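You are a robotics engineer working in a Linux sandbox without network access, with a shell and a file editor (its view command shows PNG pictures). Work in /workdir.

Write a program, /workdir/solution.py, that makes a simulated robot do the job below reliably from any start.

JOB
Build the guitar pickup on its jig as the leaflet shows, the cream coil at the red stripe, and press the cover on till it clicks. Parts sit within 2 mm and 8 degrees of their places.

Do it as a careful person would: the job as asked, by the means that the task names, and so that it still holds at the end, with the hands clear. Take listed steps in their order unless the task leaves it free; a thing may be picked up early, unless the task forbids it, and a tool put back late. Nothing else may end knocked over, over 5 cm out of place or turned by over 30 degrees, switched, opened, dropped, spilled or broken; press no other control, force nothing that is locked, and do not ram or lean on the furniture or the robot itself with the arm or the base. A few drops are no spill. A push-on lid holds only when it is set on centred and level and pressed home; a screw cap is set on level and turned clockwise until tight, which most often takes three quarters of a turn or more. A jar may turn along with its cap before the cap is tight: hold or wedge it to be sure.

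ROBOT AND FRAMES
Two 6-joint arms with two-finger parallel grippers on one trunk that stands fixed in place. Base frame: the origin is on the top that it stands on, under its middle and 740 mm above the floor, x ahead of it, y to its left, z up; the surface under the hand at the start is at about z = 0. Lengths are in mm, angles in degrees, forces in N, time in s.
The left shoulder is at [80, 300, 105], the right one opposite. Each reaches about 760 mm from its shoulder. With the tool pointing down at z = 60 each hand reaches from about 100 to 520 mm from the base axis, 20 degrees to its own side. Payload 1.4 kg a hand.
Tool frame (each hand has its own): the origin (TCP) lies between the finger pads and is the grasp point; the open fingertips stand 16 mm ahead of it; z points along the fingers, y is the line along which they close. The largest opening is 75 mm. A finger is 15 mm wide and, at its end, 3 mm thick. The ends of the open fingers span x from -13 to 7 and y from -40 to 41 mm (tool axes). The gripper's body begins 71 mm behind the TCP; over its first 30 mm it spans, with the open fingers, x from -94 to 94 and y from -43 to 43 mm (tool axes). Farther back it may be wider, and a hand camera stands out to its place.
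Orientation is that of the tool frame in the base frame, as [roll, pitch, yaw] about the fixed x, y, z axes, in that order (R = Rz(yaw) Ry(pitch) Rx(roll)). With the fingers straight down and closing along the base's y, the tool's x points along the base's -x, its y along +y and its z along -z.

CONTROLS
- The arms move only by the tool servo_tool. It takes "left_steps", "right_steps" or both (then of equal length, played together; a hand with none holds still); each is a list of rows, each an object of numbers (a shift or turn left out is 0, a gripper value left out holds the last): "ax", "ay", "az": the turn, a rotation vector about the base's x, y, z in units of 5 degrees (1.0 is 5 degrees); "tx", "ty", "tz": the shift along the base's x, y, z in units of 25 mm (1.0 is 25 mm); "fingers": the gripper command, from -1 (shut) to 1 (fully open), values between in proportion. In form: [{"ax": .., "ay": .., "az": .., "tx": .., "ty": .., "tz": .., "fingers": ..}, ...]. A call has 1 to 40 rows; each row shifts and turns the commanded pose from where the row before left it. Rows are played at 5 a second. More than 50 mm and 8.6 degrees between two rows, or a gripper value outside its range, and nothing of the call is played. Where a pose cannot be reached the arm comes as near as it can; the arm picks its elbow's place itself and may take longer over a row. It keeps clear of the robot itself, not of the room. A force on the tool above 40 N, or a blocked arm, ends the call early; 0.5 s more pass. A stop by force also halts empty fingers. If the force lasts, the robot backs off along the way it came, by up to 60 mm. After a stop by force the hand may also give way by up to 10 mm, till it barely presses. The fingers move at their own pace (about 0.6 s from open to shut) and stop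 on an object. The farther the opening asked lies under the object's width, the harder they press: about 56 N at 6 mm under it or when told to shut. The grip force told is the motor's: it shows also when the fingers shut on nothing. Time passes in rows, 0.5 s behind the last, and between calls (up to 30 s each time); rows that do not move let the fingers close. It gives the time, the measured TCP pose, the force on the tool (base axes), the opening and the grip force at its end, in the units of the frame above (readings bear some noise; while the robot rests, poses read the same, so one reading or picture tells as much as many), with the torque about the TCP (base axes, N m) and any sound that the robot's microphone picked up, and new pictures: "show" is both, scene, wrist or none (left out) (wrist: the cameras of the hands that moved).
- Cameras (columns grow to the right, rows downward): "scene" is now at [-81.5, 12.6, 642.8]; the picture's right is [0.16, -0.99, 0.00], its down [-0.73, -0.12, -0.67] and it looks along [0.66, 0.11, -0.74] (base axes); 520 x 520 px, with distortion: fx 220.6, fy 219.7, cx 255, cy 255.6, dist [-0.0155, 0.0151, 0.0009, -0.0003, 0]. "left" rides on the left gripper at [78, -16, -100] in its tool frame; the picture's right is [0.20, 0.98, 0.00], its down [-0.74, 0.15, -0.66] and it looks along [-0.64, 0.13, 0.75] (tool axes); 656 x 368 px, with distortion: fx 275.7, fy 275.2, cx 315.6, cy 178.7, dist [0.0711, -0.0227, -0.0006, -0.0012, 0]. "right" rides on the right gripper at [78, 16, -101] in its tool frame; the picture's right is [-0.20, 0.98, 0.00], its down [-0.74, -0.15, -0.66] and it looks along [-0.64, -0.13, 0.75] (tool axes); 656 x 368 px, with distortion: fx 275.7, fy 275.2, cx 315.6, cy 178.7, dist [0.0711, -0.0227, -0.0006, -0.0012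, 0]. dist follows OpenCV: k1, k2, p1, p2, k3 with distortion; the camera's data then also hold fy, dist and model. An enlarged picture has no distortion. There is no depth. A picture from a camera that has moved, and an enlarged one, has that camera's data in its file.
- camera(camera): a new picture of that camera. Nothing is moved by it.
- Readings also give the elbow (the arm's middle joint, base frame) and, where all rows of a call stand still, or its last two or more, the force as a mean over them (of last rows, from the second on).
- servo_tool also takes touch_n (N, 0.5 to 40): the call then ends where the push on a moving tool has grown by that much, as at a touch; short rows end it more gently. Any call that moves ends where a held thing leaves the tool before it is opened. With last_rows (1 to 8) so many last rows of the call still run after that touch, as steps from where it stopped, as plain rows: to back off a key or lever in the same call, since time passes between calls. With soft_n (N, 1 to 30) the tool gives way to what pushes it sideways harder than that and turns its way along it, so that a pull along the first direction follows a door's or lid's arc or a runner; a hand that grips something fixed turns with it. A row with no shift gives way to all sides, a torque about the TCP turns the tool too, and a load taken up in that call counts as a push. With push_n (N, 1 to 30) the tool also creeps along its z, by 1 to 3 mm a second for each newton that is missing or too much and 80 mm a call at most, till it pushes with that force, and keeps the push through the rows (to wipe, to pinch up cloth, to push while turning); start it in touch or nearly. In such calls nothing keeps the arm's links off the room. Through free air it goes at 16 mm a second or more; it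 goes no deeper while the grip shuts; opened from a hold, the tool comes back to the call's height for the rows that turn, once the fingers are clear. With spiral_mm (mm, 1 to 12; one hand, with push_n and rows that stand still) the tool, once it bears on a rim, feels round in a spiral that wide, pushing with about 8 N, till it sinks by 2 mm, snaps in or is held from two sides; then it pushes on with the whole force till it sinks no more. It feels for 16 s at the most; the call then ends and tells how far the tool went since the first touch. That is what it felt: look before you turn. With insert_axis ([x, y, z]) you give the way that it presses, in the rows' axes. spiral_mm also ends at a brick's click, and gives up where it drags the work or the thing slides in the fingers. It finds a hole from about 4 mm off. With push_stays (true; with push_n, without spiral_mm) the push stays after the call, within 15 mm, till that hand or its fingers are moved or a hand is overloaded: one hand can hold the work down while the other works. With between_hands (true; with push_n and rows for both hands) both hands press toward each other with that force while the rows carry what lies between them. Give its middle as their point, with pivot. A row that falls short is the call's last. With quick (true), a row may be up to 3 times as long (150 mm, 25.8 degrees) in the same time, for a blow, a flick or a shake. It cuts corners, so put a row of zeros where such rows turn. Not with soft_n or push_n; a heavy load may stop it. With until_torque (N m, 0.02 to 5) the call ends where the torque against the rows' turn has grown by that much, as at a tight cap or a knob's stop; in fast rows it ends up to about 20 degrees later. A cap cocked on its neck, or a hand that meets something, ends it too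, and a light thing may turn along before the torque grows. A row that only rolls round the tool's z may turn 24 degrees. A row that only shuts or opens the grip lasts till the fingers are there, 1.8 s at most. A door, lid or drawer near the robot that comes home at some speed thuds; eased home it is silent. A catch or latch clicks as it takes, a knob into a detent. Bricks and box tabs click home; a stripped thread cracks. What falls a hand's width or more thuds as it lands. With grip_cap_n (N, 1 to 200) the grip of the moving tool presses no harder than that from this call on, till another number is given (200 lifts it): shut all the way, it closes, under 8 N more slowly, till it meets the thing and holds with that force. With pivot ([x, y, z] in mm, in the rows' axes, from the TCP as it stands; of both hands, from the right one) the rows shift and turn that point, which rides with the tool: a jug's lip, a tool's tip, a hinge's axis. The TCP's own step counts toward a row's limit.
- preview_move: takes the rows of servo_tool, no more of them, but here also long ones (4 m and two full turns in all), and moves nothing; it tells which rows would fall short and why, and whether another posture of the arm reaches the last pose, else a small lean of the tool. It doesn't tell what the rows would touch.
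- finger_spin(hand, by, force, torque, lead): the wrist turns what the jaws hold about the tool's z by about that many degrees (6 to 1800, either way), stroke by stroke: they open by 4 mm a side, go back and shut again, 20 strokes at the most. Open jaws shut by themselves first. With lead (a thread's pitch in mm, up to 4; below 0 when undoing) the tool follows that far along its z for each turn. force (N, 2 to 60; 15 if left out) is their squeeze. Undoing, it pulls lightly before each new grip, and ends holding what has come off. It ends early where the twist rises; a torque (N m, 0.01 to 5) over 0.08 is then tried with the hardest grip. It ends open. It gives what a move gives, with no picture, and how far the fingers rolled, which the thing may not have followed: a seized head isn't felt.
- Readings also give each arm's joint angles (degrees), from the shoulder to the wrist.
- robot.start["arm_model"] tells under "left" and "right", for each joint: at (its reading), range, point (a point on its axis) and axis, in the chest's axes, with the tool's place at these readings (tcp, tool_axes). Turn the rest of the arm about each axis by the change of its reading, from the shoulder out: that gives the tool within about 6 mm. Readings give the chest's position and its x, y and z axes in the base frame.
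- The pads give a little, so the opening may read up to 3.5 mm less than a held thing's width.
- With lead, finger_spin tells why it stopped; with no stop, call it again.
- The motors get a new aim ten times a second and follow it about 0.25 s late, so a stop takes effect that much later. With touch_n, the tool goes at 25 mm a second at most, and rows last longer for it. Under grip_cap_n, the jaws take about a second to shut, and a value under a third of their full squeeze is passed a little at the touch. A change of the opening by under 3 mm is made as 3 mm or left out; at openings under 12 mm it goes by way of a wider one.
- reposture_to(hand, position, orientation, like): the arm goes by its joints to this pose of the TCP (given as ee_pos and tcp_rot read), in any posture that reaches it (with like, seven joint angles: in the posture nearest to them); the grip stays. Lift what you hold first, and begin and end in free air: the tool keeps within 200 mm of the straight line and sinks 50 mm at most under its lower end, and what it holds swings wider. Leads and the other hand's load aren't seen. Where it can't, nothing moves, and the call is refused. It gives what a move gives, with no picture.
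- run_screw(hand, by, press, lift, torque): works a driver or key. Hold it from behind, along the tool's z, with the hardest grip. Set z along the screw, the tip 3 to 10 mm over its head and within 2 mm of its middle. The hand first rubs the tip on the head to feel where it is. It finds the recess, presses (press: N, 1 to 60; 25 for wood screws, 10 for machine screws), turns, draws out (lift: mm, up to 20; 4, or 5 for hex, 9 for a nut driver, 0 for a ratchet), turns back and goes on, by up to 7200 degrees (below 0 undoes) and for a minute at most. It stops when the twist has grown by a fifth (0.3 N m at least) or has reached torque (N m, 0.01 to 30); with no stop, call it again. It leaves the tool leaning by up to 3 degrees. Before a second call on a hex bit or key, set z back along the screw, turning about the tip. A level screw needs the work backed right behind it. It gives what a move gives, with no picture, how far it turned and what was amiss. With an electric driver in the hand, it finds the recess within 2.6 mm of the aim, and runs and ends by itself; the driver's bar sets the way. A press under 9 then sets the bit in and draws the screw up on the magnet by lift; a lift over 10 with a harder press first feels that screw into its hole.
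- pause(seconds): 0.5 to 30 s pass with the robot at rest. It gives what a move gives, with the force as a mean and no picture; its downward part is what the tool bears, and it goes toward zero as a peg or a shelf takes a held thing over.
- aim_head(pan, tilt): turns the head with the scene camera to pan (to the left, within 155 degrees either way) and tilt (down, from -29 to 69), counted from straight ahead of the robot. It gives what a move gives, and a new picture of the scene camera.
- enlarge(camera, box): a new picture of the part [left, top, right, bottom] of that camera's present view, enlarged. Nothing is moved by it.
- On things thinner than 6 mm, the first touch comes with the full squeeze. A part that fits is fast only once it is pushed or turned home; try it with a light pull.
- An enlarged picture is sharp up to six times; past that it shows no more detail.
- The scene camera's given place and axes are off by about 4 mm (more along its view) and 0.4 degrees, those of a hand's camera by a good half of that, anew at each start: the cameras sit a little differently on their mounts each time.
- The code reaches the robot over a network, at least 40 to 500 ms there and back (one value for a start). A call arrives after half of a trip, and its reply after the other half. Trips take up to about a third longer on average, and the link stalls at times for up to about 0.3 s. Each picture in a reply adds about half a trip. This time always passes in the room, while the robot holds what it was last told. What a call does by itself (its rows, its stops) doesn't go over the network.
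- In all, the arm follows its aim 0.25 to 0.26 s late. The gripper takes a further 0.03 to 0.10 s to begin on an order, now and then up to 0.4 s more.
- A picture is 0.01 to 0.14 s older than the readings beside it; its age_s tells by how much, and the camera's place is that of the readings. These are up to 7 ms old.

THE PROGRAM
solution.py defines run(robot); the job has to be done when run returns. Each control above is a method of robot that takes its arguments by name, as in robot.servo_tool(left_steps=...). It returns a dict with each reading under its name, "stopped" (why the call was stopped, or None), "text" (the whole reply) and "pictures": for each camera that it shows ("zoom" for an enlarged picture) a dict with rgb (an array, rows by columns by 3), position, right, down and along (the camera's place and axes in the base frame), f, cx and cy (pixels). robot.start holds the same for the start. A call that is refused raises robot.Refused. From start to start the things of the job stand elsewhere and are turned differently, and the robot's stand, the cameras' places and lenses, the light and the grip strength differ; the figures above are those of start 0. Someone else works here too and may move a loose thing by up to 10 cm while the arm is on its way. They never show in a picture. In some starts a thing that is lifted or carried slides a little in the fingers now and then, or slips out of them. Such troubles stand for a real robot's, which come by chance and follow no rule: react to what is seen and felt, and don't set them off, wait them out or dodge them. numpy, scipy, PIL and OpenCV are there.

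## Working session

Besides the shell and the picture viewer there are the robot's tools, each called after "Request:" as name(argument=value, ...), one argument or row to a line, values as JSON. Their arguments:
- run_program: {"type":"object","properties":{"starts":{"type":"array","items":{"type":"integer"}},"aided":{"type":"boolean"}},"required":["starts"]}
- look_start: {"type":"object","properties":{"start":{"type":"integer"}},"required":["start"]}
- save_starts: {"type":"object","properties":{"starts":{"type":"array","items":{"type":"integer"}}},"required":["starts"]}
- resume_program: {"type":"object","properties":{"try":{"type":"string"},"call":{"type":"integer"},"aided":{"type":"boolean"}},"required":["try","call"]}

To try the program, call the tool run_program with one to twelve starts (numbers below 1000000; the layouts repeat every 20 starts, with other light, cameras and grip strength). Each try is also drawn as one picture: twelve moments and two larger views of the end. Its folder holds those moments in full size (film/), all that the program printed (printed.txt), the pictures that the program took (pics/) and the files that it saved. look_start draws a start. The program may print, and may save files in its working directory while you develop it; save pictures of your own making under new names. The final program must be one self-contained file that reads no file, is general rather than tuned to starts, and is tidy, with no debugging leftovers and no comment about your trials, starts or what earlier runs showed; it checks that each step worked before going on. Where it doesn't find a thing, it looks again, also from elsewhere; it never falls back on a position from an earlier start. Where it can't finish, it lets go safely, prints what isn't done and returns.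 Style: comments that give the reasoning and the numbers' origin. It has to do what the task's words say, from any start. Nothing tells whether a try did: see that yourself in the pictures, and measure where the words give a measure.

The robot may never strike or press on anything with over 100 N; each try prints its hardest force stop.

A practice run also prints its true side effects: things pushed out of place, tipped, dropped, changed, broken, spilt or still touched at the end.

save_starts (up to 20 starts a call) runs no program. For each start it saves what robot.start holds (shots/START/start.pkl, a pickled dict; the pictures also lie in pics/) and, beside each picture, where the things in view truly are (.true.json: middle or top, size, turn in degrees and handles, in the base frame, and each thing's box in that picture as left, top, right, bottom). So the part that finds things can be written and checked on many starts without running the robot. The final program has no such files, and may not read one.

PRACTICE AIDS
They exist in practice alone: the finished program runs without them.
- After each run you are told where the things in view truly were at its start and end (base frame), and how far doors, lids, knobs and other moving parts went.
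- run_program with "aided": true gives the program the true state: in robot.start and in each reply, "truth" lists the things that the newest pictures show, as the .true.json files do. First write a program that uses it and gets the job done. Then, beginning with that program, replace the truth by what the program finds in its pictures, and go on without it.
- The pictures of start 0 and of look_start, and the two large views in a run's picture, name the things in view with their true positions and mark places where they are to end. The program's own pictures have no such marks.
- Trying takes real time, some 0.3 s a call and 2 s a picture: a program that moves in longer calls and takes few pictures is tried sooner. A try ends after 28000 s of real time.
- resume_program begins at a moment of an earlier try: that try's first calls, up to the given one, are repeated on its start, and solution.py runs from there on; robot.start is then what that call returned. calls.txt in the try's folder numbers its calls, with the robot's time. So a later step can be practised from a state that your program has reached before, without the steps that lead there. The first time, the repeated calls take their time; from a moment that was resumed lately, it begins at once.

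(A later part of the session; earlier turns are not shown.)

```bash
cd /workdir; cat dev/head.txt; cat dev/src/a_geom.py dev/src/b_parts.py dev/src/c_view.py
```

```text
"""Builds a guitar pickup on its jig, in the leaflet's order: baseplate, magnet, two spacers, the cream coil at the
red stripe and the black one, six silver poles in the cream coil, six gold ones in the black, and the cover.

The scene camera maps the table by fitting edge models of the parts to its pictures. The arms' readings are
millimetres and degrees off, so the hand's camera finds the hand's true pose from the jig and the boards before
each fine move. Each part is looked at before it is taken, in the fingers and in its place; when a step fails, the
table is mapped anew and the step is tried again.
"""
import itertools
from collections import defaultdict

import cv2
import numpy as np
from scipy.linalg import block_diag
from scipy.spatial.transform import Rotation

EX, EY, EZ = np.eye(3)


# ---------------------------------------------------------------- poses (4 x 4, mm and degrees)

def turn(w):
    """Rotation matrix of a rotation vector given in degrees."""
    return cv2.Rodrigues(np.radians(np.asarray(w, float)))[0]


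def turn_of(R):
    return Rotation.from_matrix(R).as_rotvec(degrees=True)


def pose(R=None, p=(0, 0, 0)):
    T = np.eye(4)
    if R is not None:
        T[:3, :3] = R
    T[:3, 3] = p
    return T


def at(x=0.0, y=0.0, z=0.0, yaw=0.0):
    return pose(turn([0, 0, yaw]), (x, y, z))


def inv(T):
    return pose(T[:3, :3].T, -T[:3, :3].T @ T[:3, 3])


def carry(T, X):
    return np.asarray(X, float) @ T[:3, :3].T + T[:3, 3]


def nudged(T, d):
    """T shifted by d[:3] and turned about its own origin by d[3:], in the parent's axes."""
    return pose(turn(d[3:]) @ T[:3, :3], T[:3, 3] + d[:3])


def offset(A, B):
    """The nudge that takes pose B to pose A."""
    return np.r_[A[:3, 3] - B[:3, 3], turn_of(A[:3, :3] @ B[:3, :3].T)]


def norm(v):
    return np.sqrt(np.square(v).sum(-1))


def cross(a, b):
    return a[..., [1, 2, 0]] * b[..., [2, 0, 1]] - a[..., [2, 0, 1]] * b[..., [1, 2, 0]]


def unit(v):
    v = np.asarray(v, float)
    return v / np.maximum(norm(v)[..., None], 1e-12)


def beside(p, a, b):
    """Distance of a point from the line between a and b."""
    return norm(p - a - np.clip((p - a) @ (b - a) / norm(b - a) ** 2, 0, 1) * (b - a))


def soft(x, none, full):
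    return np.clip((x - none) / (full - none), 0, 1)


def angle(u, v):
    return float(np.degrees(np.arccos(np.clip(unit(u) @ unit(v), -1, 1))))


def raised(T, by):
    return pose(T[:3, :3], T[:3, 3] + by * EZ)


def both(R):
    """The rotation R for the shift and the turn of a nudge at once."""
    return block_diag(R, R)


def yaw_of(T):
    return float(np.degrees(np.arctan2(T[1, 0], T[0, 0])))


# ---------------------------------------------------------------- shapes

def rect(length, width, z, r=0.0, x=0.0, y=0.0, n=5):
    """Level outline of a rectangle with corners of radius r, anticlockwise."""
    out = []
    for k, (sx, sy) in enumerate(((1, 1), (-1, 1), (-1, -1), (1, -1))):
        for a in np.radians(90 * k + (np.linspace(0, 90, n) if r else np.zeros(1))):
            out.append((x + sx * (length / 2 - r) + r * np.cos(a), y + sy * (width / 2 - r) + r * np.sin(a), z))
    return np.array(out)


def circle(r, z, x=0.0, y=0.0, n=20):
    a = np.arange(n) * 2 * np.pi / n
    return np.c_[x + r * np.cos(a), y + r * np.sin(a), np.full(n, z)]


def stadium(length, width, z, n=13):
    a = np.radians(np.linspace(-90, 90, n))
    half = np.c_[(length - width) / 2 + width / 2 * np.cos(a), width / 2 * np.sin(a), np.full(n, z)]
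    return np.r_[half, half * [-1, -1, 1]]


class Shape:
    """Convex solids (which hide things and are kept clear of) and points along visible edges.

    An edge point has its place, its direction, the normals of the two faces that meet there, a
    weight, whether the edge is smooth (it then shows only as part of the outline) and the edge's number.
    A patch is a point on a face with the colour that it has."""

    def __init__(self, step):
        self.step, self.solids, self.balls, self.radius = step, [], np.zeros((0, 4)), 0.0
        self.edges, self.corners, self.patches = np.zeros((0, 15)), np.zeros((0, 3)), np.zeros((0, 4))

    def _edge(self, a, b, n1, n2, weight, smooth):
        length = norm(b - a)
        n = max(1, int(length / self.step + 0.47))
        X = a + (np.arange(n)[:, None] + 0.5) / n * (b - a)
        rest = np.r_[unit(b - a), n1, n2, weight * min(1.0, length / self.step), smooth, len(self.edges)]
        self.edges = np.r_[self.edges, np.c_[X, np.tile(rest, (n, 1))]]

    def body(self, *rings, weight=1.0, solid=True, skip=()):
        """A convex body through level outlines, lowest first; rings in skip show no edge."""
        n = len(rings[0])
        sides = []
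        for lo, hi in zip(rings, rings[1:]):
            sides.append(unit(cross(np.roll(hi, -1, 0) - lo, hi - np.roll(lo, -1, 0))))
        faces = [np.tile(-EZ, (n, 1))] + sides + [np.tile(EZ, (n, 1))]
        for k, ring in enumerate(rings if weight else ()):
            for i in range(n):
                if k not in skip:
                    n1, n2 = faces[k][i], faces[k + 1][i]
                    self._edge(ring[i], ring[(i + 1) % n], n1, n2, weight, n1 @ n2 > 0.9)
                if k and norm(ring[i] - rings[k - 1][i]) > 1.75:
                    n1, n2 = faces[k][i - 1], faces[k][i]
                    self._edge(rings[k - 1][i], ring[i], n1, n2, weight, n1 @ n2 > 0.8)
        V = np.vstack(rings)
        self.corners = np.r_[self.corners, V]
        self.radius = float(norm(self.corners).max())
        if solid:
            A = np.vstack(sides + [-EZ, EZ])
            self.solids.append((A, (A @ V.T).max(1), V))
            self.balls = np.r_[self.balls, [[*(V.max(0) + V.min(0)) / 2, norm(np.ptp(V, axis=0)) / 2]]]
        return self

    def block(self, length, width, z0, z1, x=0.0, y=0.0, **how):
        return self.body(rect(length, width, z0, x=x, y=y), rect(length, width, z1, x=x, y=y), **how)

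    def line(self, a, b, n1, n2, weight=1.0):
        self._edge(a, b, n1, n2, weight, False)

    def mark(self, ring, normal=EZ, weight=1.0):
        """A closed line on a face: a hole's rim or a painted patch."""
        for a, b in zip(ring, np.roll(ring, -1, 0)):
            self.line(a, b, normal, normal, weight)
        return self

    def paint(self, ring, colour):
        """Patches of that colour along a closed line."""
        for a, b in zip(ring, np.roll(ring, -1, 0)):
            X = np.linspace(a, b, int(norm(b - a) / (1.5 * self.step)) + 1, endpoint=False)
            self.patches = np.r_[self.patches, np.c_[X + 0.1 * EZ, np.full(len(X), colour)]]
        return self

    def gap(self, X):
        """Distance of points from the solids, below 0 inside (too small off edges and corners)."""
        return np.min([(X @ A.T - b).max(1) for A, b, _ in self.solids], axis=0)

    def hides(self, eye, X, margin):
        """Which points lie behind a solid, as seen from the eye; the solids are grown by margin."""
        D = X - eye
        hidden = np.zeros(len(X), bool)
        middles = self.balls[:, :3] - eye
        grazed = norm(middles) ** 2 - (unit(D) @ middles.T) ** 2 < (self.balls[:, 3] + 2 + margin) ** 2
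        for k in np.flatnonzero(grazed.any(0)):
            A, b, near = *self.solids[k][:2], grazed[:, k] & ~hidden
            rate = D[near] @ A.T
            rate[np.abs(rate) < 1e-9] = 1e-9
            t = (b + margin - A @ eye) / rate
            hidden[near] = np.where(rate < 0, t, 0).max(1) < np.where(rate > 0, t, 1).min(1).clip(None, 1)
        return hidden


class Body:
    """Something with a pose T. It may ride on a carrier; link is then its pose on that."""

    def __init__(self, link, shape=None, carrier=None):
        self.link, self.shape, self.carrier = link, shape, carrier

    @property
    def T(self):
        return self.link if self.carrier is None else self.carrier.T @ self.link

    @T.setter
    def T(self, T):
        self.link = T if self.carrier is None else inv(self.carrier.T) @ T

    @property
    def p(self):
        return self.T[:3, 3]

    def ride(self, carrier):
        T = self.T
        self.carrier = carrier
        self.T = T

    def corners(self):
        return carry(self.T, self.shape.corners)

    def gap(self, X):
        """Distance of points from the body, as far as it is under 12 mm."""
        gap, near = np.full(len(X), 99.0), np.flatnonzero(norm(X - self.p) < self.shape.radius + 12)
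        if len(near):
            gap[near] = self.shape.gap(carry(inv(self.T), X[near]))
        return gap

    def skin(self):
        """Some hundred points on the body's edges and on its solids' upper and lower faces."""
        E = self.shape.edges
        faces = [V + (V.mean(0) - V) * [k, k, 0] for _, _, V in self.shape.solids[:2] for k in (0.5, 1)]
        return carry(self.T, np.vstack([E[::len(E) // 250 + 1, :3]] + faces))
# ---------------------------------------------------------------- the parts
# All sizes were measured by fitting these models to close pictures taken from several sides.
# x runs along a part's length and z up; the jig's red stripe is on its -y side.

SIGNS = (1, -1)
CORNERS = list(itertools.product(SIGNS, SIGNS))
GREY, WOOD, GREEN, RED = range(8, 12)   # a view's colour maps come after its eight edge maps


def jig_shape():
    s = Shape(2.0)
    s.body(rect(124, 75.4, 0), rect(124, 75.4, 13), rect(122.6, 74, 13.65), skip=(0,), weight=0.4)
    s.block(104, 51.8, 13.65, 21.7)
    s.body(rect(64.6, 29.5, 21.7), rect(64.6, 29.5, 30.7), rect(62.5, 27.4, 32))
    s.mark(rect(90, 8.3, 13.75, y=-31.75), weight=0.5)
    s.paint(rect(85, 3, 13.65, y=-31.75), RED).paint(rect(99, 47, 21.7), WOOD)
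    s.paint(rect(112, 55, 13.65, y=2.5)[[0, 1, 2, 1, 0, 3]], GREY)
    for k in SIGNS:
        s.body(*(circle(r, z, 39 * k, n=12) for r, z in ((1.3, 21.7), (1.3, 26), (0.4, 28.1))))
    return s


def board_shape():
    s = Shape(3.0).block(189, 169, 0, BOARD_TOP, skip=(0,), weight=0.3).mark(rect(180, 160, BOARD_TOP))
    s.paint(rect(174, 154, BOARD_TOP), GREEN).paint(rect(184.5, 164.5, BOARD_TOP), WOOD)
    return s.paint(rect(199, 179, 0), GREY)


def coil_board_shape():
    s = board_shape()
    for length, width, top, x, y in ((54, 20, 27.6, -40, 45), (36, 8, 20, 45, 45),
                                     (30, 8.6, 20, 45, -5), (30, 8.6, 20, 45, -50)):
        s.block(length, width, BOARD_TOP, top, x, y, skip=(0,))
    for y in (-5, -50):   # the spacers' blocks tell which way round the board lies
        s.paint(rect(26, 2, 20, x=45, y=y), WOOD).paint(rect(26, 2, BOARD_TOP, x=-45, y=y), GREEN)
    return s


def pole_board_shape():
    s = board_shape()
    s.body(rect(164, 72, BOARD_TOP, 3.3, y=-35.5), rect(164, 72, 20.1, 3.3, y=-35.5))
    s.paint(rect(158, 66, 20.1, y=-35.5), WOOD).paint(rect(170, 78, BOARD_TOP, y=-35.5), GREEN)
    for x, y in RACK_HOLES:
        s.mark(circle(2.68, 20.1, x, y, 8), weight=3)
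    return s


def baseplate_shape():
    """The origin is on the plate's upper face."""
    s = Shape(1.2).block(68, 36.1, -1.2, 0, weight=0)
    ear = np.array([(32.8, -6), (41, -6), (42.4, -5.4), (43, -4), (43, 4), (42.4, 5.4), (41, 6), (32.8, 6)])

    def stud(length, width, taper, x, y):
        s.body(rect(length, width, 0, x=x, y=y), rect(length - taper, width - taper, 2.1, x=x, y=y), weight=0.4)

    for k in SIGNS:
        s.block(48, 1.2, 0, 1.9, y=17.45 * k, skip=(0,), weight=0.6)
        s.block(60, 1, -4.9, -1.2, y=17.5 * k, skip=(1,), weight=0.6)
        s.block(1.2, 12, -10.8, -1.2, x=33.4 * k, skip=(1,))
        s.body(*(np.c_[k * ear, np.full(8, z)] for z in (-10.8, -9.6)))
        s.mark(circle(1.65, -9.6, 39 * k, n=12), weight=2)
        stud(2.15, 8.2, 1.3, 30.4 * k, 0)
        s.line(np.array([34 * k, -18, 0]), np.array([34 * k, 18, 0]), EZ, k * EX)
    for a, b in CORNERS:
        # Between the corners the plate's side is flush with the rim and the skirt, and shows no edge.
        s.line(np.array([24 * a, 17.9 * b, 0]), np.array([34 * a, 17.9 * b, 0]), EZ, b * EY, 0.6)
        s.body(*(circle(r, z, 20 * a, 9 * b, 12) for r, z in ((1.1, 0), (1.1, 8.7), (0.33, 10.75))), weight=1.5)
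        stud(3.7, 5.7, 1.9, 10 * a, 9.4 * b)
        stud(2.35, 3.5, 1.3, 29.5 * a, 14.75 * b)
    return s


def bobbin_shape():
    s = Shape(1.2)
    s.body(stadium(66.7, 17.3, 4.05), stadium(66.7, 17.3, 5.52))
    s.body(stadium(66.7, 17.3, -5.52), stadium(66.7, 17.3, -4.05))
    s.body(stadium(65.5, 16.1, -4.05), stadium(65.5, 16.1, 4.05), weight=0.4)
    for side in SIGNS:
        for x in HOLES:
            s.mark(circle(2.54, 5.52 * side, x, n=14), side * EZ)
        for k in SIGNS:
            s.mark(circle(1.33, 5.52 * side, 20 * k, n=8), side * EZ)
    return s


def cover_shape():
    """A frame: its outline gives the edges, its four walls and its rim are the solids."""
    h = 9.77
    s = Shape(1.5).body(rect(71, 39, -h, 2.1), rect(71, 39, h, 2.1), solid=False)
    s.mark(rect(63, 32, h, 6, n=7))
    foot = rect(69, 37, -h)
    for a, b in zip(foot, np.roll(foot, -1, 0)):
        s.line(a, b, *[cross(EZ, unit(b - a))] * 2, weight=0.5)
    for k in SIGNS:
        s.block(69, 1, -h, h, y=19 * k, weight=0).block(1, 37, -h, h, x=35 * k, weight=0)
        s.block(69, 3.5, h - 0.8, h, y=17.75 * k, weight=0).block(4, 37, h - 0.8, h, x=33.5 * k, weight=0)
    return s


def pole_shape():
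    s = Shape(0.7).body(*(circle(r, z) for r, z in ((1.8, -9), (2.38, -8.38), (2.38, 8.38), (1.8, 9))))
    s.edges[np.abs(s.edges[:, 2]) < 8.3, 12] = 0.55   # its side mirrors what is round it, so its ends show best
    return s


def finger_shape(side):
    """In tool axes with the grip shut: a wedge whose edge is straight on the camera's side."""
    def ring(back, thick):
        far = FINGER_EDGE - 11 - 0.92 * min(back, 36.5)
        return rect(FINGER_EDGE - far, thick - 0.4, TIP - back, x=(FINGER_EDGE + far) / 2, y=side * (thick + 0.4) / 2)
    s = Shape(1.0).body(ring(27.3, 8.15), ring(1, 3.35), ring(0, 2.6), skip=(0, 1))
    s.body(ring(36.5, 11.7), ring(27.3, 8.15), skip=(0, 1))
    return s.body(ring(87, 28), ring(36.5, 11.7), weight=0)


BOARD_TOP = 12.0
HOLES = 10.0 * (np.arange(6) - 2.5)
RACK_HOLES = list(itertools.product(2.6 * HOLES, (-55.5, -15.5)))
TIP = 16.0            # the fingertips, along the tool's z
FINGER_EDGE = 5.5     # the fingers' straight edge, along the tool's x
FINGERS = [finger_shape(side) for side in SIGNS]
PALM = Shape(1.0).block(100, 190, -110, -66, x=-44, weight=0)   # the gripper's body, as far as it hides things
# ---------------------------------------------------------------- pictures

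class View(Body):
    """A picture without distortion. Its pose is the camera's: x right, y down, z ahead."""

    def __init__(self, picture):
        self.f, self.c = picture["f"], np.array([picture["cx"], picture["cy"]], float)
        rgb = np.ascontiguousarray(picture["rgb"], np.uint8)
        if picture.get("dist") is not None:
            K = np.array([[self.f, 0, self.c[0]], [0, picture["fy"], self.c[1]], [0, 0, 1]])
< truncated lines 372-439 >
...    colours. Where the blind bodies hide the view they tell nothing either way."""
        small = cv2.resize(self.image, None, fx=1 / shrink, fy=1 / shrink, interpolation=cv2.INTER_AREA)
        light = cv2.GaussianBlur(small, (0, 0), 1.5).mean(2) + DARK
        gx, gy = (cv2.Sobel(small, cv2.CV_32F, k, 1 - k) / 8 for k in (1, 0))
        xx, xy, yy = (cv2.GaussianBlur((a * b).mean(2), (0, 0), 0.6) / light ** 2
                      for a, b in ((gx, gx), (gx, gy), (gy, gy)))
        out = []
        for a in np.arange(8) * np.pi / 8:
            across = float(np.cos(2 * a)) * (xx - yy) + float(2 * np.sin(2 * a)) * xy
            out.append(np.maximum(across, 0) / (xx + yy + CLEAR_EDGE ** 2))
        out = np.array(out + colour_shares(small), np.float32)
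        out[:, cv2.dilate(self.cover(blind, shrink), np.ones((3, 3))) > 0] = UNSEEN
        return out


def tints(rgb):
    """(redness, yellowness): log ratios of red to green and of green to blue, which shadows leave alone."""
    c = np.log(rgb + 4.0)
    return c[..., 0] - c[..., 1], c[..., 1] - c[..., 2]


def colour_shares(rgb):
    """Grey has the tints (0.08, 0.07), wood (0.3, 0.45), the mats (-0.45, 0.3), the stripe (1.1, 0.15);
    the cameras' casts shift them by 0.06."""
    a, b = tints(rgb)
    green, red = soft(-a, 0.08, 0.25), soft(a - b, 0.3, 0.55)
    wood = soft(b, 0.2, 0.33) * (1 - green) * (1 - red)
    return [1 - wood - green - red, wood, green, red]


UNSEEN = 0.4         # a map's value where it sees nothing: between a miss and a match
DARK = 30.0          # grey levels added to the brightness that contrast is divided by: shadows are grainy
FAINT_EDGE = 0.008   # contrast per pixel that the grain alone seldom reaches
CLEAR_EDGE = 0.025   # contrast per pixel from which an edge counts in full


def seen_rows(view, body, screens=(), most=500, border=3):
    """The rows of the body's edge points that the view can show; screens are (body, margin) of what
    may stand in the way."""
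    shape, T, E = body.shape, body.T, body.shape.edges
    eye = carry(inv(T), view.p)
    ray = unit(eye - E[:, :3])
    a, b = (ray * E[:, 6:9]).sum(1), (ray * E[:, 9:12]).sum(1)
    rows = np.flatnonzero(np.where(E[:, 13] > 0, a * b < 0, np.maximum(a, b) > 0.1))
    X = carry(T, E[rows, :3])
    rows = rows[view.sees(X, border)]
    if len(rows) > most:
        rows = rows[np.linspace(0, len(rows) - 1, most).astype(int)]
    rows = rows[~shape.hides(eye, E[rows, :3], -0.08)]
    X = carry(T, E[rows, :3])
    keep = ~hidden(view, X, [screen for screen in screens if screen[0] is not body])
    return rows[keep]


def hidden(view, X, screens):
    out = np.zeros(len(X), bool)
    for body, margin in screens if len(X) else ():
        back = inv(body.T)
        out |= body.shape.hides(carry(back, view.p), carry(back, X), margin)
    return out


def projected(view, body, rows):
    """Pixels of these edge points, and their edges' normals in the picture."""
    T, E = body.T, body.shape.edges[rows]
    X = carry(T, E[:, :3])
    uv = view.pixel(X)
    return uv, unit(view.pixel(X + 0.2 * E[:, 3:6] @ T[:3, :3].T) - uv)[:, ::-1] * [1, -1]


def seen_edges(view, body, screens=(), most=500):
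    rows = seen_rows(view, body, screens, most)
    return rows, *projected(view, body, rows)


def edges_near(view, uv, normal, reach):
    """The three best edges within reach pixels along each normal: (distances, clearness 0 to 1)."""
    s = np.arange(-np.ceil(reach) - 2, np.ceil(reach) + 2.1)
    side = normal[:, ::-1] * [1, -1]
    P = uv[:, None, None] + s[None, :, None, None] * normal[:, None, None] \
        + np.array([-1.3, 0, 1.3])[None, None, :, None] * side[:, None, None]
    line = view.colours(P).mean(2)
    slope = norm(line[:, 2:] - line[:, :-2]) / (2 * 3 ** 0.5)
    lo, mid, hi = slope[:, :-2], slope[:, 1:-1], slope[:, 2:]
    contrast = mid / (line[:, 2:-2].mean(2) + DARK)
    clear = np.where((mid >= lo) & (mid > hi) & (contrast > FAINT_EDGE),
                     contrast ** 2 / (contrast ** 2 + CLEAR_EDGE ** 2), 0)
    where = s[2:-2] + 0.5 * (lo - hi) / np.minimum(lo - 2 * mid + hi, -1e-6)
    best = np.argsort(-clear * np.exp(-0.5 * (s[2:-2] / reach) ** 2), axis=1)[:, :3]
    return np.take_along_axis(where, best, 1), np.take_along_axis(clear, best, 1)


def seen_patches(view, body, screens, border=3):
    P = body.shape.patches
    X = carry(body.T, P[:, :3])
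    keep = view.sees(X, border)
    keep[keep] = ~hidden(view, X[keep], [(body, -0.08)] + [screen for screen in screens if screen[0] is not body])
    return X[keep], P[keep, 3].astype(int)


def way_of(normal):
    """The edge map that shows edges with these normals."""
    return np.round(np.arctan2(normal[:, 1], normal[:, 0]) / (np.pi / 8)).astype(int) % 8


def template(view, bodies, screens, most=150, border=3):
    """What the bodies should look like: (points, the map that each should be high in, weights)."""
    parts = [(np.zeros((0, 3)), np.zeros(0, int), np.zeros(0))]
    for body in bodies:
        rows = seen_rows(view, body, screens, most, border)
        way = way_of(projected(view, body, rows)[1])
        parts.append((carry(body.T, body.shape.edges[rows, :3]), way, body.shape.edges[rows, 12]))
        X, colour = seen_patches(view, body, screens, border)
        parts.append((X, colour, np.ones(len(X))))
    return [np.concatenate(part) for part in zip(*parts)]


def share_in_sight(view, body, screens):
    return template(view, [body], screens, 200)[2].sum() / (template(view, [body], (), 200)[2].sum() + 1e-6)


def shift_scores(maps, uv, which, weight, reach, shrink):
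    """How well (0 to 1) a template fits the maps at each shift up to reach pixels."""
    r = int(np.ceil(reach / shrink))
    total = np.zeros((2 * r + 1, 2 * r + 1), np.float32)
    for k, (u, v), w in zip(which, np.round((uv + 0.5) / shrink - 0.5).astype(int), weight.tolist()):
        patch = maps[k, max(v - r, 0):max(v + r + 1, 0), max(u - r, 0):max(u + r + 1, 0)]
        total[max(r - v, 0):, max(r - u, 0):][:patch.shape[0], :patch.shape[1]] += w * (patch - UNSEEN)
    return UNSEEN + total / max(weight.sum(), 1e-6)


def peaks(scores, most, least=0.0):
    """(score, column, row) of the highest local maxima."""
    v, u = np.nonzero((scores >= cv2.dilate(scores, np.ones((5, 5)))) & (scores > least))
    return [(float(scores[v[k], u[k]]), u[k], v[k]) for k in np.argsort(-scores[v, u])[:most]]


def spread(shift, tilt, yaw=None, height=None):
    """Covariance of a nudge from its standard deviations."""
    return np.diag(np.square([shift, shift, shift if height is None else height,
                              tilt, tilt, tilt if yaw is None else yaw])).astype(float)


class Fit:
    """Fits the poses of the free bodies to the pictures' edges by Gauss-Newton, and moves them there.

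    free gives each body's covariance about the pose that it has in priors, or else has now; it may
    hold a view's carrier. sights are (view, body, screens), and reaches the search widths in pixels,
    one for each round. share and count then tell, for each body, what part of its visible edge the
    pictures confirm and how much is visible; cov has the free bodies' new covariances."""

    def __init__(self, free, sights, reaches=(6, 4, 2.5, 2), priors=None):
        self.share, self.count, self.cov = defaultdict(float), defaultdict(float), dict(free)
        self.slot = {body: slice(6 * k, 6 * k + 6) for k, body in enumerate(free)}
        priors = {body: body.T for body in free} | (priors or {})
        stiff = block_diag(*(np.linalg.inv(cov) for cov in free.values()))
        if not sights:
            return
        for k, reach in enumerate(reaches):
            if k % 3 == 0:
                seen = [seen_rows(*sight) for sight in sights]
            terms = [self._terms(view, body, rows, reach) for (view, body, _), rows in zip(sights, seen)]
            slope, where, clear, weight, shared = (np.concatenate(part) for part in zip(*terms))
            if not len(slope):
                return
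            first = np.flatnonzero(shared)
            away = np.concatenate([offset(body.T, priors[body]) for body in free])
            d = np.zeros(len(away))
            for width in (0.7 * reach, 0.5 * reach, 0.35 * reach, 0.35 * reach):
                miss = where - (slope @ d)[:, None]
                liking = clear / (1 + (miss / max(width, 0.6)) ** 2) ** 2
                pick = liking.argmax(1)[:, None]
                miss, liking = (np.take_along_axis(x, pick, 1)[:, 0] for x in (miss, liking))
                w = weight * liking / max(1.2, width) ** 2
                # The points of one straight edge share an error, which more points do not average out.
                A = np.c_[slope, miss]
                sums = np.add.reduceat(A * w[:, None], first)
                N = (A.T * w) @ A - (sums.T / (np.add.reduceat(w, first) + shared[first] ** -2)) @ sums
                H = N[:-1, :-1] + stiff
                d += np.linalg.solve(H, N[:-1, -1] - stiff @ (away + d))
            for body, slot in self.slot.items():
                body.T = nudged(body.T, d[slot])
        cov = np.linalg.inv(H)
        self.cov = {body: cov[slot, slot] for body, slot in self.slot.items()}
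        for (_, body, _), (slope, where, clear, weight, _) in zip(sights, terms):
            hit = np.minimum(1, 2 * clear) * np.exp(-0.5 * ((where - (slope @ d)[:, None]) / 0.8) ** 2)
            self.share[body] += weight @ hit.max(1)
            self.count[body] += weight.sum()
        for body, count in self.count.items():
            self.share[body] /= max(count, 1.0)

    def _terms(self, view, body, rows, reach):
        """Per edge point: how the nudges move it across its edge, the edges near it, its weight and,
        at each edge's first point, the edge's own error in pixels (0.08 mm, more for a vague edge)."""
        slope, E = np.zeros((len(rows), 6 * len(self.slot))), body.shape.edges[rows]
        if not len(rows):
            return slope, np.zeros((0, 3)), np.zeros((0, 3)), np.zeros(0), np.zeros(0)
        uv, normal = projected(view, body, rows)
        X = carry(body.T, E[:, :3])
        Y = carry(inv(view.T), X)
        g = np.c_[normal, -(normal * Y[:, :2]).sum(1) / Y[:, 2]] * (view.f / Y[:, 2:]) @ view.T[:3, :3].T
        for mover, sign in ((body, 1), (view, -1), (view.carrier, -1)):
            if mover in self.slot:
                slope[:, self.slot[mover]] = sign * np.c_[g, np.radians(cross(X - mover.p, g))]
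        shared = np.hypot(0.2, 0.08 / E[:, 12].clip(0.25, 1) * view.f / Y[:, 2]) * (np.diff(E[:, 14], prepend=-1) != 0)
        return slope, *edges_near(view, uv, normal, reach), E[:, 12], shared


def guesses(view, mover, cov, bodies, screens):
    """Poses of the mover, within cov of the present one, at which the bodies roughly fit the picture.

    A crowd of poses improves by differential evolution, on finer and finer maps."""
    prior, sign, root = mover.T, 1 if mover in bodies else -1, np.linalg.cholesky(cov)
    # What rides with the camera stays in place in the picture, and so is masked there.
    blind = [body for body, _ in screens if view.carrier is body.carrier is not None and body not in bodies]
    screens = [screen for screen in screens if screen[0] not in blind]
    rng = np.random.default_rng(0)
    crowd = np.zeros((1, 6))

    def pixels(Z, X):
        d, back = sign * Z @ root.T, view.T[:3, :3].T
        R = back @ Rotation.from_rotvec(d[:, 3:], degrees=True).as_matrix()
        shift = ((d[:, :3] + prior[:3, 3] - view.p) @ back.T) if sign > 0 else \
            (R @ d[:, :3, None])[..., 0] + back @ (prior[:3, 3] - view.p)
        Y = R.astype(np.float32) @ (X - prior[:3, 3]).T.astype(np.float32) + shift[..., None].astype(np.float32)
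        return Y[:, :2] * (view.f / np.maximum(Y[:, 2:], 10)) + view.c[:, None].astype(np.float32)

    X = template(view, bodies, screens, 20)[0]
    reach = 2.5 * np.median(pixels(rng.normal(0, 1.3, (40, 6)), X).std(0).max(0)) if len(X) > 5 else 0
    if reach < 5:
        return [prior]
    X, which, weight = template(view, bodies, screens, 150, -0.6 * min(reach, 60))
    some = rng.permutation(len(X))[:400]
    X, which, weight = X[some], which[some], (weight[some] / weight[some].sum()).astype(np.float32)
    for shrink in [k for k in (8, 4) if k < reach / 3] + [2]:
        maps = np.pad(view.maps(shrink, blind), ((0, 0), (1, 1), (1, 1)), constant_values=UNSEEN)

        def score(Z):
            u, v = ((pixels(Z, X) + 0.5) / shrink + 1).astype(np.int32).transpose(1, 0, 2)
            found = maps[which, v.clip(0, maps.shape[1] - 1), u.clip(0, maps.shape[2] - 1)]
            return found @ weight - 0.002 * np.square(Z).sum(1)

        crowd = np.r_[crowd[:70], rng.normal(0, 1, (1200, 6)) * rng.uniform(0.5, 1.6, (1200, 1))]
        value = score(crowd)
        order = np.argsort(-value)[:120]
        crowd, value = crowd[order], value[order]
        for _ in range(10):
            a, b, c = rng.integers(len(crowd), size=(3, len(crowd)))
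            leaders = crowd[np.argsort(-value)[a // 4]]
            step = rng.uniform(0.2, 0.8, (len(crowd), 1))
            new = crowd + step * (crowd[b] - crowd[c] + (leaders - crowd) * (a % 2)[:, None])
            new_value = score(new)
            crowd, value = np.where((new_value > value)[:, None], new, crowd), np.maximum(new_value, value)
    order = np.argsort(-value)[:40]
    uv, out = pixels(crowd[order], X), []
    for k in range(len(order)):
        if value[order[k]] > value.max() - 0.05 and all(np.abs(uv[k] - uv[j]).mean() > 3 for j in out):
            out.append(k)
    return [nudged(prior, root @ crowd[order[k]]) for k in out[:3]] + [prior] * (sign > 0)


def agreement(view, bodies, screens, fit):
    """How much (0 to 1) of the fitted bodies' edges and colours the picture confirms."""
    hits, count = sum(fit.share[b] * fit.count[b] for b in bodies), sum(fit.count[b] for b in bodies)
    for body in bodies:
        X, colour = seen_patches(view, body, screens)
        if len(X):
            hits += np.array(colour_shares(view.colours(view.pixel(X))))[colour - GREY, np.arange(len(X))].sum()
            count += len(X)
    return hits / max(count, 10)


def seek(view, mover, cov, bodies, screens, others=None):
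    """Like Fit for one view, but from as far off as cov allows.

    The mover is the camera, its carrier or the one body; others are further free bodies."""
    priors, sights = {mover: mover.T}, [(view, body, screens) for body in bodies]
    starts, tried = guesses(view, mover, cov, bodies, screens), []
    for mover.T in starts if len(starts) > 1 else ():
        fit = Fit({mover: cov}, sights, (9, 6, 4, 2.5), priors)
        tried.append((agreement(view, bodies, screens, fit), mover.T))
    mover.T = max(tried, key=lambda t: t[0])[1] if tried else starts[0]
    return Fit({mover: cov} | (others or {}), sights, (4, 2.5, 2) if tried else (8, 5, 3.5, 2.5, 2, 2), priors)
```

```bash
cd /workdir; cat dev/src/d_arm.py dev/src/e_things.py
```

```text
# ---------------------------------------------------------------- an arm

JOINTS = [0, 1, 3, 4, 5, 6]   # the readings' third joint is a dummy
BASE, SHOULDER, ELBOW, PITCH, YAW, ROLL = range(6)
OPEN = 75.0
MAST = np.array([10, 0])      # where the scene camera's mast stands


class Trouble(Exception):
    """A step did not work; the table has to be looked over before the next try."""


def tool_down(yaw=0.0, lean=0.0):
    """Fingers down, closing along the base's y turned by yaw; a lean above 0 lowers the camera."""
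    return turn([0, 0, 180 + yaw]) @ turn([180, 0, 0]) @ turn([0, -lean, 0])


def row_of(d):
    return dict(zip(("tx", "ty", "tz", "ax", "ay", "az"), d / np.repeat([25, 5], 3)))


class Arm(Body):
    """One arm, driven joint by joint. T is the tool's true pose, as well as it is known.

    The true joint angles differ from the read ones by bias, which the hand's camera keeps up to date."""

    def __init__(self, robot, hand):
        super().__init__(np.eye(4))
        self.robot, self.hand = robot, hand
        model, chest = robot.start["arm_model"][hand], np.array(robot.start["chest position"]).round()
        self.axes = unit(np.array(model["axis"])[JOINTS])
        self.points = np.array(model["point"])[JOINTS] + chest
        self.zero, self.limits = np.array(model["at"])[JOINTS], np.array(model["range"])[JOINTS]
        self.home = pose(Rotation.from_matrix(np.array(model["tool_axes"]).T).as_matrix(), model["tcp"] + chest)
        self.bias, self.doubt = np.zeros(6), np.eye(6) * 1.5 ** 2
        # The friction bands in degrees: [for a push, for a pulse][going up in angle, going down][joint].
        self.band = np.tile([[[0.7, 1.4, 0.9, 0.7, 0.7, 0.7]], [[0.8, 1.8, 1.0, 0.8, 0.8, 0.75]]], (1, 2, 1))
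        self.fingers = [Body(np.eye(4), shape, self) for shape in FINGERS]
        self.blind = self.fingers + [Body(np.eye(4), PALM, self)]   # what of the hand is in its camera's way
        self.held, self.taken, self.width, self.pictures = None, None, 0.0, 0
        self.adrift, self.clicked = False, False
        self.q = np.array(robot.start[hand + "_joint angles"])[JOINTS]
        self.note(robot.start)
        self.aim = self.q.copy()
        self.lens = View(robot.start["pictures"][hand])
        self.told_mount = inv(self.chain(self.q)[0]) @ self.lens.told
        self.mount = self.told_mount

    def frames(self, q):
        """The tool's pose at these joint angles, and each joint's axis and a point on it."""
        T, axes, points = np.eye(4), [], []
        for axis, point, by in zip(self.axes, self.points, q - self.zero):
            axes.append(T[:3, :3] @ axis)
            points.append(carry(T, point))
            R = turn(axis * by)
            T = T @ pose(R, point - R @ point)
        return T @ self.home, np.array(axes), np.array(points)

    def chain(self, q):
        """The tool's pose at these joint angles, and its nudge per degree of each joint."""
        T, axes, points = self.frames(q)
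        return T, np.r_[np.radians(cross(axes, T[:3, 3] - points)).T, axes.T]

    def solve(self, T, q):
        """The joint angles near q that give pose T, or None."""
        for _ in range(25):
            now, J = self.chain(q)
            step = np.linalg.lstsq(J, offset(T, now), rcond=1e-5)[0]
            q = q + step * min(1.0, 25 / max(np.abs(step).max(), 1e-9))
            if np.abs(step).max() < 2e-3:
                return q if norm(offset(T, now)) < 0.1 else None
        return None

    def posture(self, T, margin=3.0):
        """True joint angles for pose T with the elbow up and that margin to all limits, or None."""
        out = T[:2, 3] - self.points[BASE, :2]
        q = np.array([np.degrees(np.arctan2(out[1], out[0])) * self.axes[BASE, 2], 20, 90, 60, 90, 0])
        now, J = self.chain(q)
        q[5] = np.clip(offset(T, now)[3:] @ J[3:, 5], -150, 150)
        q = self.solve(T, q)
        if q is None or np.minimum(q - self.bias - self.limits[:, 0], self.limits[:, 1] - q + self.bias).min() < margin:
            return None
        return q

    def room(self, q):
        """How far the arm is from where the robot would stop it, to keep clear of its upper arm, its column and
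        the camera's mast. The distances were fitted to what preview_move allows; they hold for the read angles."""
        T, _, points = self.frames(q - self.bias)
        upper, column = points[[SHOULDER, ELBOW]], points[BASE] * [1, 1, 0] + np.outer((0, 70), EZ)
        body, nose, camera, tcp = carry(T, [(-44, 0, -50), (-44, 0, 0), (78, self.mount[1, 3], -160), (0, 0, 0)])
        return min(beside(body, *upper) - 115, beside(nose, *upper) - 92, beside(camera, *upper) - 77,
                   beside(body, *column) - 146, beside(tcp, *column) - 96, norm(body[:2] - MAST) - 146,
                   beside(MAST, *points[[ELBOW, PITCH], :2]) - 120)

    def note(self, reply):
        """Takes a reply's readings. The pose is read finer than the joint angles, so they come from it."""
        h, before = self.hand, self.q
        R = Rotation.from_euler("xyz", reply[h + "_tcp_rot"], degrees=True).as_matrix()
        self.q = np.array(reply[h + "_joint angles"])[JOINTS]
        self.read(pose(R, reply[h + "_ee_pos"]))
        self.opening, self.time = reply[h + "_grip_width"], reply["t"]
        heard = " ".join(line for line in reply["text"].splitlines() if line.startswith("heard"))
        self.clicked |= "snap" in heard or "click" in heard
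        if heard: log('HEARD', heard)  #D
        for side, finger in zip(SIGNS, self.fingers):
            finger.link = at(y=side * max(self.opening, 0) / 2)
        # The bias drifts with the posture; the readings are good to 0.06 degrees; the base's gears have play.
        gone = np.abs(self.q - before)
        self.doubt += np.eye(6) * (min(0.012 * gone.max(), 0.6) ** 2 + 0.05 ** 2)
        self.doubt[BASE, BASE] += (0.3 * (gone[BASE] > 0.15) + min(0.012 * gone[BASE], 0.6)) ** 2
        return reply

    def read(self, T):
        q = self.solve(T, self.q)
        self.q = self.q if q is None else q
        self.T, self.J = self.chain(self.q + self.bias)

    def play(self, aims, opening=None, **options):
        """One row for each of these joint aims, or more where a row would be too long."""
        rows, ends, todo = [], [self.aim], list(aims)[::-1]
        while todo:
            d = offset(self.chain(todo[-1])[0], self.chain(ends[-1])[0])
            if norm(d[:3]) > 49 or norm(d[3:]) > 8.5:
                todo.append((todo[-1] + ends[-1]) / 2)
            else:
                ends.append(np.array(todo.pop()))
                rows.append(row_of(d))
        if opening is not None:
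            rows[0]["fingers"] = 2 * opening / OPEN - 1
        for k in range(0, len(rows), 40):
            reply = self.note(self.robot.servo_tool(**{self.hand + "_steps": rows[k:k + 40]}, **options))
            self.aim = ends[min(k + 40, len(rows))]
            # Friction leaves a joint 3 degrees off at the most; more means that the robot has held it back.
            if reply["stopped"]:
                log('STOPPED', reply['stopped'], self.opening, reply[self.hand + '_force'], self.q - self.aim)  #D
                self.resync()
                raise Trouble(reply["stopped"])
            if np.abs(self.q - self.aim).max() > 5 and not self.adrift:
                log('ASTRAY', self.q, self.q - self.aim, self.room(self.q + self.bias))  #D
                # Rows may not get it out again, so it goes back by its joints, some rows along the way it came.
                self.resync(ends[max(0, norm(np.array(ends) - self.q).argmin() - 4)])
                raise Trouble("the arm has not followed")
        if self.held and not self.holds():
            raise Trouble("the part has slipped out")
        return reply

    def holds(self):
        return self.opening > self.width / 2

    def steps(self, a, b, shift=35.0, spin=7.5):
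        """Joint aims from a to b, about that many mm and degrees apart at the most."""
        d = self.chain((a + b) / 2)[1] @ (b - a)
        n = int(max(1, np.ceil(max(norm(d[:3]) / shift, norm(d[3:]) / spin, np.abs(b - a).max() / 11))))
        return [a + (b - a) * k / n for k in range(1, n + 1)]

    def resync(self, back=None):
        """A stopped call leaves the motors' aim unknown. An absolute move sets it, to the present posture
        unless one to go back to is given and can be reached."""
        for q in [back] * (back is not None) + [self.q]:
            T, self.aim = self.chain(q)[0], q.copy()
            angles = Rotation.from_matrix(T[:3, :3]).as_euler("xyz", degrees=True)
            try:
                self.note(self.robot.reposture_to(hand=self.hand, position=T[:3, 3].tolist(),
                                                  orientation=angles.tolist(), like=np.insert(q, 2, 0).tolist()))
            except self.robot.Refused:
                log('RESYNC REFUSED')  #D
                self.adrift = True
            else:
                self.adrift = False
                return

    def lead(self, way, brief=False):
        """How far the aim has to lead each joint, the way that it is to go, before friction lets go."""
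        return np.sign(way) * self.band[np.broadcast_to(brief, 6).astype(int), (way < 0).astype(int), range(6)]

    def follow(self, path, opening=None):
        """Goes through these true joint angles, with the aim leading by most of the friction."""
        aims, before = [], self.q
        for q in path:
            q = q - self.bias
            way = np.where(np.abs(q - before) > 0.3, q - before, 0)
            aims += [step + 0.8 * self.lead(way) for step in self.steps(before, q)]
            before = q
        return self.play(aims + [aims[-1], before], opening)

    def nudge(self, dq, pace=0.8, learn=True, together=False):
        """Moves the joints by dq, pace degrees a row. A joint follows a brief pulse by half of what exceeds
        its friction band and a longer push by all of it; the bands are learned from what nudges achieve."""
        q, brief = self.q, np.abs(dq) < 0.55
        if together:
            brief[:] = brief.all()
        # A joint that is to stay keeps its aim, or it would creep on under its load.
        start, lead = np.where(dq, q, self.aim), self.lead(dq, brief)
        end = start + dq + (dq != 0) * (self.band[0, 0] - self.band[0, 1]) / 2
        n = 0 if brief.all() else int(np.ceil(np.abs(dq).max() / pace))
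        aims = [start + ~brief * (lead + dq * min(1, k / n)) for k in range(1, n + 2) if n]
        if dq[brief].any():
            aims.append(np.where(brief, start + lead + 2 * dq, end))
        reply = self.play(aims + [end])
        short = (dq - (self.q - q)) * np.sign(dq) * np.where(brief, 2, 1)
        for j in np.flatnonzero(dq) if learn else ():
            k = int(brief[j]), int(dq[j] < 0), j
            self.band[k] = np.clip(self.band[k] + np.clip(0.5 * short[j], -0.3, 0.3), 0.2, 3.0 if j == SHOULDER else 2.0)
        log('   nudge', dq, 'got', self.q - q);note_band(self, q, dq, brief, lead, learn)  #D
        return reply

    def grip(self, opening, **options):
        return self.play([self.aim] * 3, opening, **options)

    def trust(self, cov):
        """Takes over the pose T that a picture has corrected, with its covariance."""
        q = self.solve(self.T, self.q + self.bias)
        if q is not None:
            back = np.linalg.inv(self.J)
            self.bias, self.doubt = q - self.q, 2 * back @ cov @ back.T
        self.T, self.J = self.chain(self.q + self.bias)

    def rise(self, q, link=np.eye(4)):
        """Joint steps that lift a point of the hand by 1 mm. The shoulder does it alone where its arc is
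        steep, for the other joints then stay stuck and the path is known; else the wrist helps. Close to
        the base the shoulder has no lever, and the hand backs off along its own axis."""
        T, J = self.chain(q)
        J = np.r_[J[:3] + np.radians(cross(J[3:].T, T[:3, :3] @ link[:3, 3])).T, J[3:]]
        out = (T[:3, 3] - self.points[BASE]) * [1, 1, 0]
        radial, v = unit(out) @ J[:3], np.zeros(6)
        if norm(out) < 140:
            team = [SHOULDER, ELBOW, PITCH]
            v[team] = np.linalg.solve([radial[team], J[2, team], np.ones(3)], [unit(out) @ T[:3, 2] / T[2, 2], 1, 0])
        else:
            team, slope = [SHOULDER, PITCH], radial[SHOULDER] / J[2, SHOULDER]
            v[team] = np.linalg.solve([radial[team], J[2, team]], [slope if abs(slope) < 0.33 else 0, 1])
        return np.where(np.abs(v) < 1e-6, 0, v)

    def picture(self, points=None, least=110):
        """An enlarged picture round these points; all of the view without any."""
        self.lens.T = self.T @ self.mount
        view = View(self.robot.enlarge(camera=self.hand, box=self.lens.box(points, least))["pictures"]["zoom"])
        # Where the camera is told to sit on the hand is averaged, for each reading is noisy by 0.3 mm.
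        self.pictures += 1
        told = inv(self.chain(self.q)[0]) @ view.told
        self.told_mount = nudged(self.told_mount, offset(told, self.told_mount) / min(self.pictures + 1, 25))
        self.read(view.told @ inv(self.told_mount))
        view.carrier, view.link = self, self.mount
        return view

    def calibrate(self):
        """Finds how the camera sits on the hand (off by 2.5 mm, 0.25 degrees) from the open fingers."""
        view = self.picture(carry(self.T, np.r_[rect(30, 96, -12, x=-9), rect(14, 90, TIP + 4)]))
        fit = seek(view, view, spread(2.5, 0.25), self.fingers, ())
        self.mount = view.link
        log('mount', self.hand, offset(self.mount, self.told_mount), [round(fit.share[f], 2) for f in self.fingers])  #D
        return min(fit.share[finger] for finger in self.fingers) > 0.4
# ---------------------------------------------------------------- kinds of things

HALF_TURNS = [at(), at(yaw=180)]
FLIP = pose(turn([180, 0, 0]))
ANY_SIDE_UP = HALF_TURNS + [T @ FLIP for T in HALF_TURNS]
UPRIGHT, SIDEWAYS, OVERTURNED = [(0, 0, 0)], [(90, 0, 0), (-90, 0, 0)], [(180, 0, 0)]
PROPPED = [(17, 0, 0), (-17, 0, 0), (0, 17, 0), (0, -17, 0)]   # with one side or end on a board's edge


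def rests(*groups, step=6, span=180):
    """For each group, the orientations of a thing that is tipped by one of its turns and then faces any way."""
    return [[turn(yaw * EZ) @ turn(face) for face in faces for yaw in range(0, span, step)] for faces in groups]


class Kind:
    """What is the same for all things of a kind.

    rests are the orientations that it is looked for in, and alike the turns that leave it looking the
    same. box is the part that the fingers may take (sizes, and the height of its top), grips are the
    axes that they may close along with a cost for each, and depths how far down they go, the best first."""

    def __init__(self, shape, rests, alike=(np.eye(4),), box=None, grips=(), depths=(), colours=(None,)):
        self.shape, self.rests, self.alike, self.grips, self.depths = shape, rests, alike, grips, depths
        self.colours = colours
        if box:
            self.half = np.array(box[:3]) / 2
            self.middle = (box[3] - self.half[2]) * EZ


def bar(length, width, height, depths, colour):
    return Kind(Shape(1.0).block(length, width, -height / 2, height / 2), rests(UPRIGHT, SIDEWAYS[:1], PROPPED[2:]),
                ANY_SIDE_UP, (length, width, height, height / 2), ((1, 0), (0, 3), (2, 0.5)), depths, [colour])


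JIG, COIL_BOARD, POLE_BOARD = (Kind(shape, rests(UPRIGHT, span=360))
                               for shape in (jig_shape(), coil_board_shape(), pole_board_shape()))
BASEPLATE = Kind(baseplate_shape(), rests(UPRIGHT, PROPPED, OVERTURNED), HALF_TURNS,
                 (68, 36, 6.8, 1.9), ((1, 0), (0, 4)), (9, 6.5, 4.5))
MAGNET = bar(58, 12.3, 5.85, (4.0, 3.0), "grey")
SPACER = bar(56, 4, 5.85, (3.2, 2.6), "wood")
BOBBIN = Kind(bobbin_shape(), rests(UPRIGHT, PROPPED, SIDEWAYS[:1]), ANY_SIDE_UP,
              (66.7, 17.3, 11.04, 5.52), ((0, 0), (1, 0.5), (2, 0.5)), (14.5, 10.3, 8, 5), ("cream", "black"))
COVER = Kind(cover_shape(), rests(UPRIGHT, PROPPED, SIDEWAYS + OVERTURNED), HALF_TURNS,
             (71, 39, 19.54, 9.77), ((1, 0), (2, 0.5), (0, 6)), (10, 6.5, 4))
POLE = Kind(pole_shape(), [[np.eye(3)]] + rests(SIDEWAYS[:1], step=12) + rests([(27, 0, 0)], step=30, span=360),
            [at(yaw=yaw) @ T for yaw in range(0, 360, 15) for T in (at(), FLIP)],
            (4.76, 4.76, 18, 9), ((1, 0), (2, 2)), (6, 8, 4.2), ("silver", "gold"))


class Thing(Body):
    """A thing on the table. cov is how well its pose is known, sure how certainly it is there at all, and
    checked whether a hand's camera has seen it. A steady one serves as a landmark."""

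    def __init__(self, kind, T, steady=False):
        super().__init__(T, kind.shape)
        self.kind, self.steady, self.colour, self.sure, self.checked = kind, steady, None, 1.0, False
        self.cov, self.share = spread(2.5, 0.7, 3, 0.4), 0.0


class Seat:
    """Where a part belongs: at link on its parent.

    The part waits hover mm over its seat, clear of its neighbours, till its way down is true within
    play mm at the height aim, where it first has to fit. Below the height caught it is sure to have
    entered. drops are the heights over the seat at which it may be let go, each with a cost."""

    def __init__(self, name, kind, colour, parent, link, hover=0, aim=0, play=0, caught=0, drops=((0, 0),)):
        self.name, self.kind, self.colour, self.parent, self.link = name, kind, colour, parent, link
        self.hover, self.aim, self.play, self.caught, self.drops = hover, aim, play, caught, drops
        self.part, self.tries, self.searches = None, 0, 0

    @property
    def T(self):
        return self.parent.part.T @ self.link

    def supports(self):
        """The parts under this seat."""
        return [seat.part for seat in (self.parent, self.parent.parent) if seat and not seat.part.steady]

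    def goals(self):
        return [(raised(self.T, drop), cost) for drop, cost in self.drops]

    def error(self, part):
        """How far the part is from sitting here: (mm, degrees)."""
        poses = [part.T @ T for T in part.kind.alike]
        tilt = min(angle(T[:3, 2], self.T[:3, 2]) if part.kind is POLE else norm(offset(T, self.T)[3:]) for T in poses)
        return norm(part.p - self.T[:3, 3]), tilt

    def takes(self, part):
        """Only a close look tells the colour of a doubtful sighting."""
        return part.kind is self.kind and (self.colour in (None, part.colour) or part.sure < LIKELY and not part.checked)

    def holds(self, part):
        """The task allows 2 mm and 8 degrees; the rest is left for the error of the measurement."""
        return np.all(np.less(self.error(part), (1.4, 5)))


MOUTH = 16.9   # how far a hole's mouth lies over the foot of the pole that stands in it


def seats_on(jig):
    """The seats in the leaflet's order. Each play is about half of what the lead-ins catch."""
    root = Seat("jig", JIG, None, None, at())
    root.part = jig
    # The plate rests on the jig's block; its legs meet the block 9.6 mm above that, its ears the pins at 5.7.
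    plate = Seat("baseplate", BASEPLATE, None, root, at(z=33.2), 13, 5.5, 0.65, 3.5)
    # The bars pass the brass pins (10.75 mm high) and are caught by studs (2.1 mm high).
    seats = [plate, Seat("magnet", MAGNET, "grey", plate, at(z=2.93), 13, 1.5, 0.6, 1.4)]
    # Only the studs' side of a spacer's slot (12.25 to 16.85) has a lead-in, so the aim leans that way.
    seats += [Seat("spacer", SPACER, "wood", plate, at(y=14.2 * k, z=2.93), 13, 1.7, 0.4, 1.0) for k in SIGNS]
    # The pins' points stand 4.5 mm over the underside of a seated coil. The way down bends toward the
    # robot, so the near coil goes first; the black one is then whichever coil is left.
    coils = [Seat(name, BOBBIN, colour, plate, at(y=y, z=11.8), 13.6, 3.6, 0.5, 2.6)
             for name, colour, y in (("cream coil", "cream", -9), ("black coil", None, 9))]
    seats += coils
    # Once a pole is in, it slides down.
    for metal, coil in zip(POLE.colours, coils):
        seats += [Seat(metal + " pole", POLE, metal, coil, at(x=x, z=-2.4), MOUTH + 4.1, MOUTH - 0.9, 0.38, MOUTH - 1,
                       ((12, 0), (13.7, 1.5))) for x in HOLES]
    # The cover's rim comes to lie on the coils; its foot passes them from 18.7 mm up, the plate's rim from 3.7.
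    return seats + [Seat("cover", COVER, None, plate, at(z=8.8), 23, 17, 0.45, 5.0)]
```

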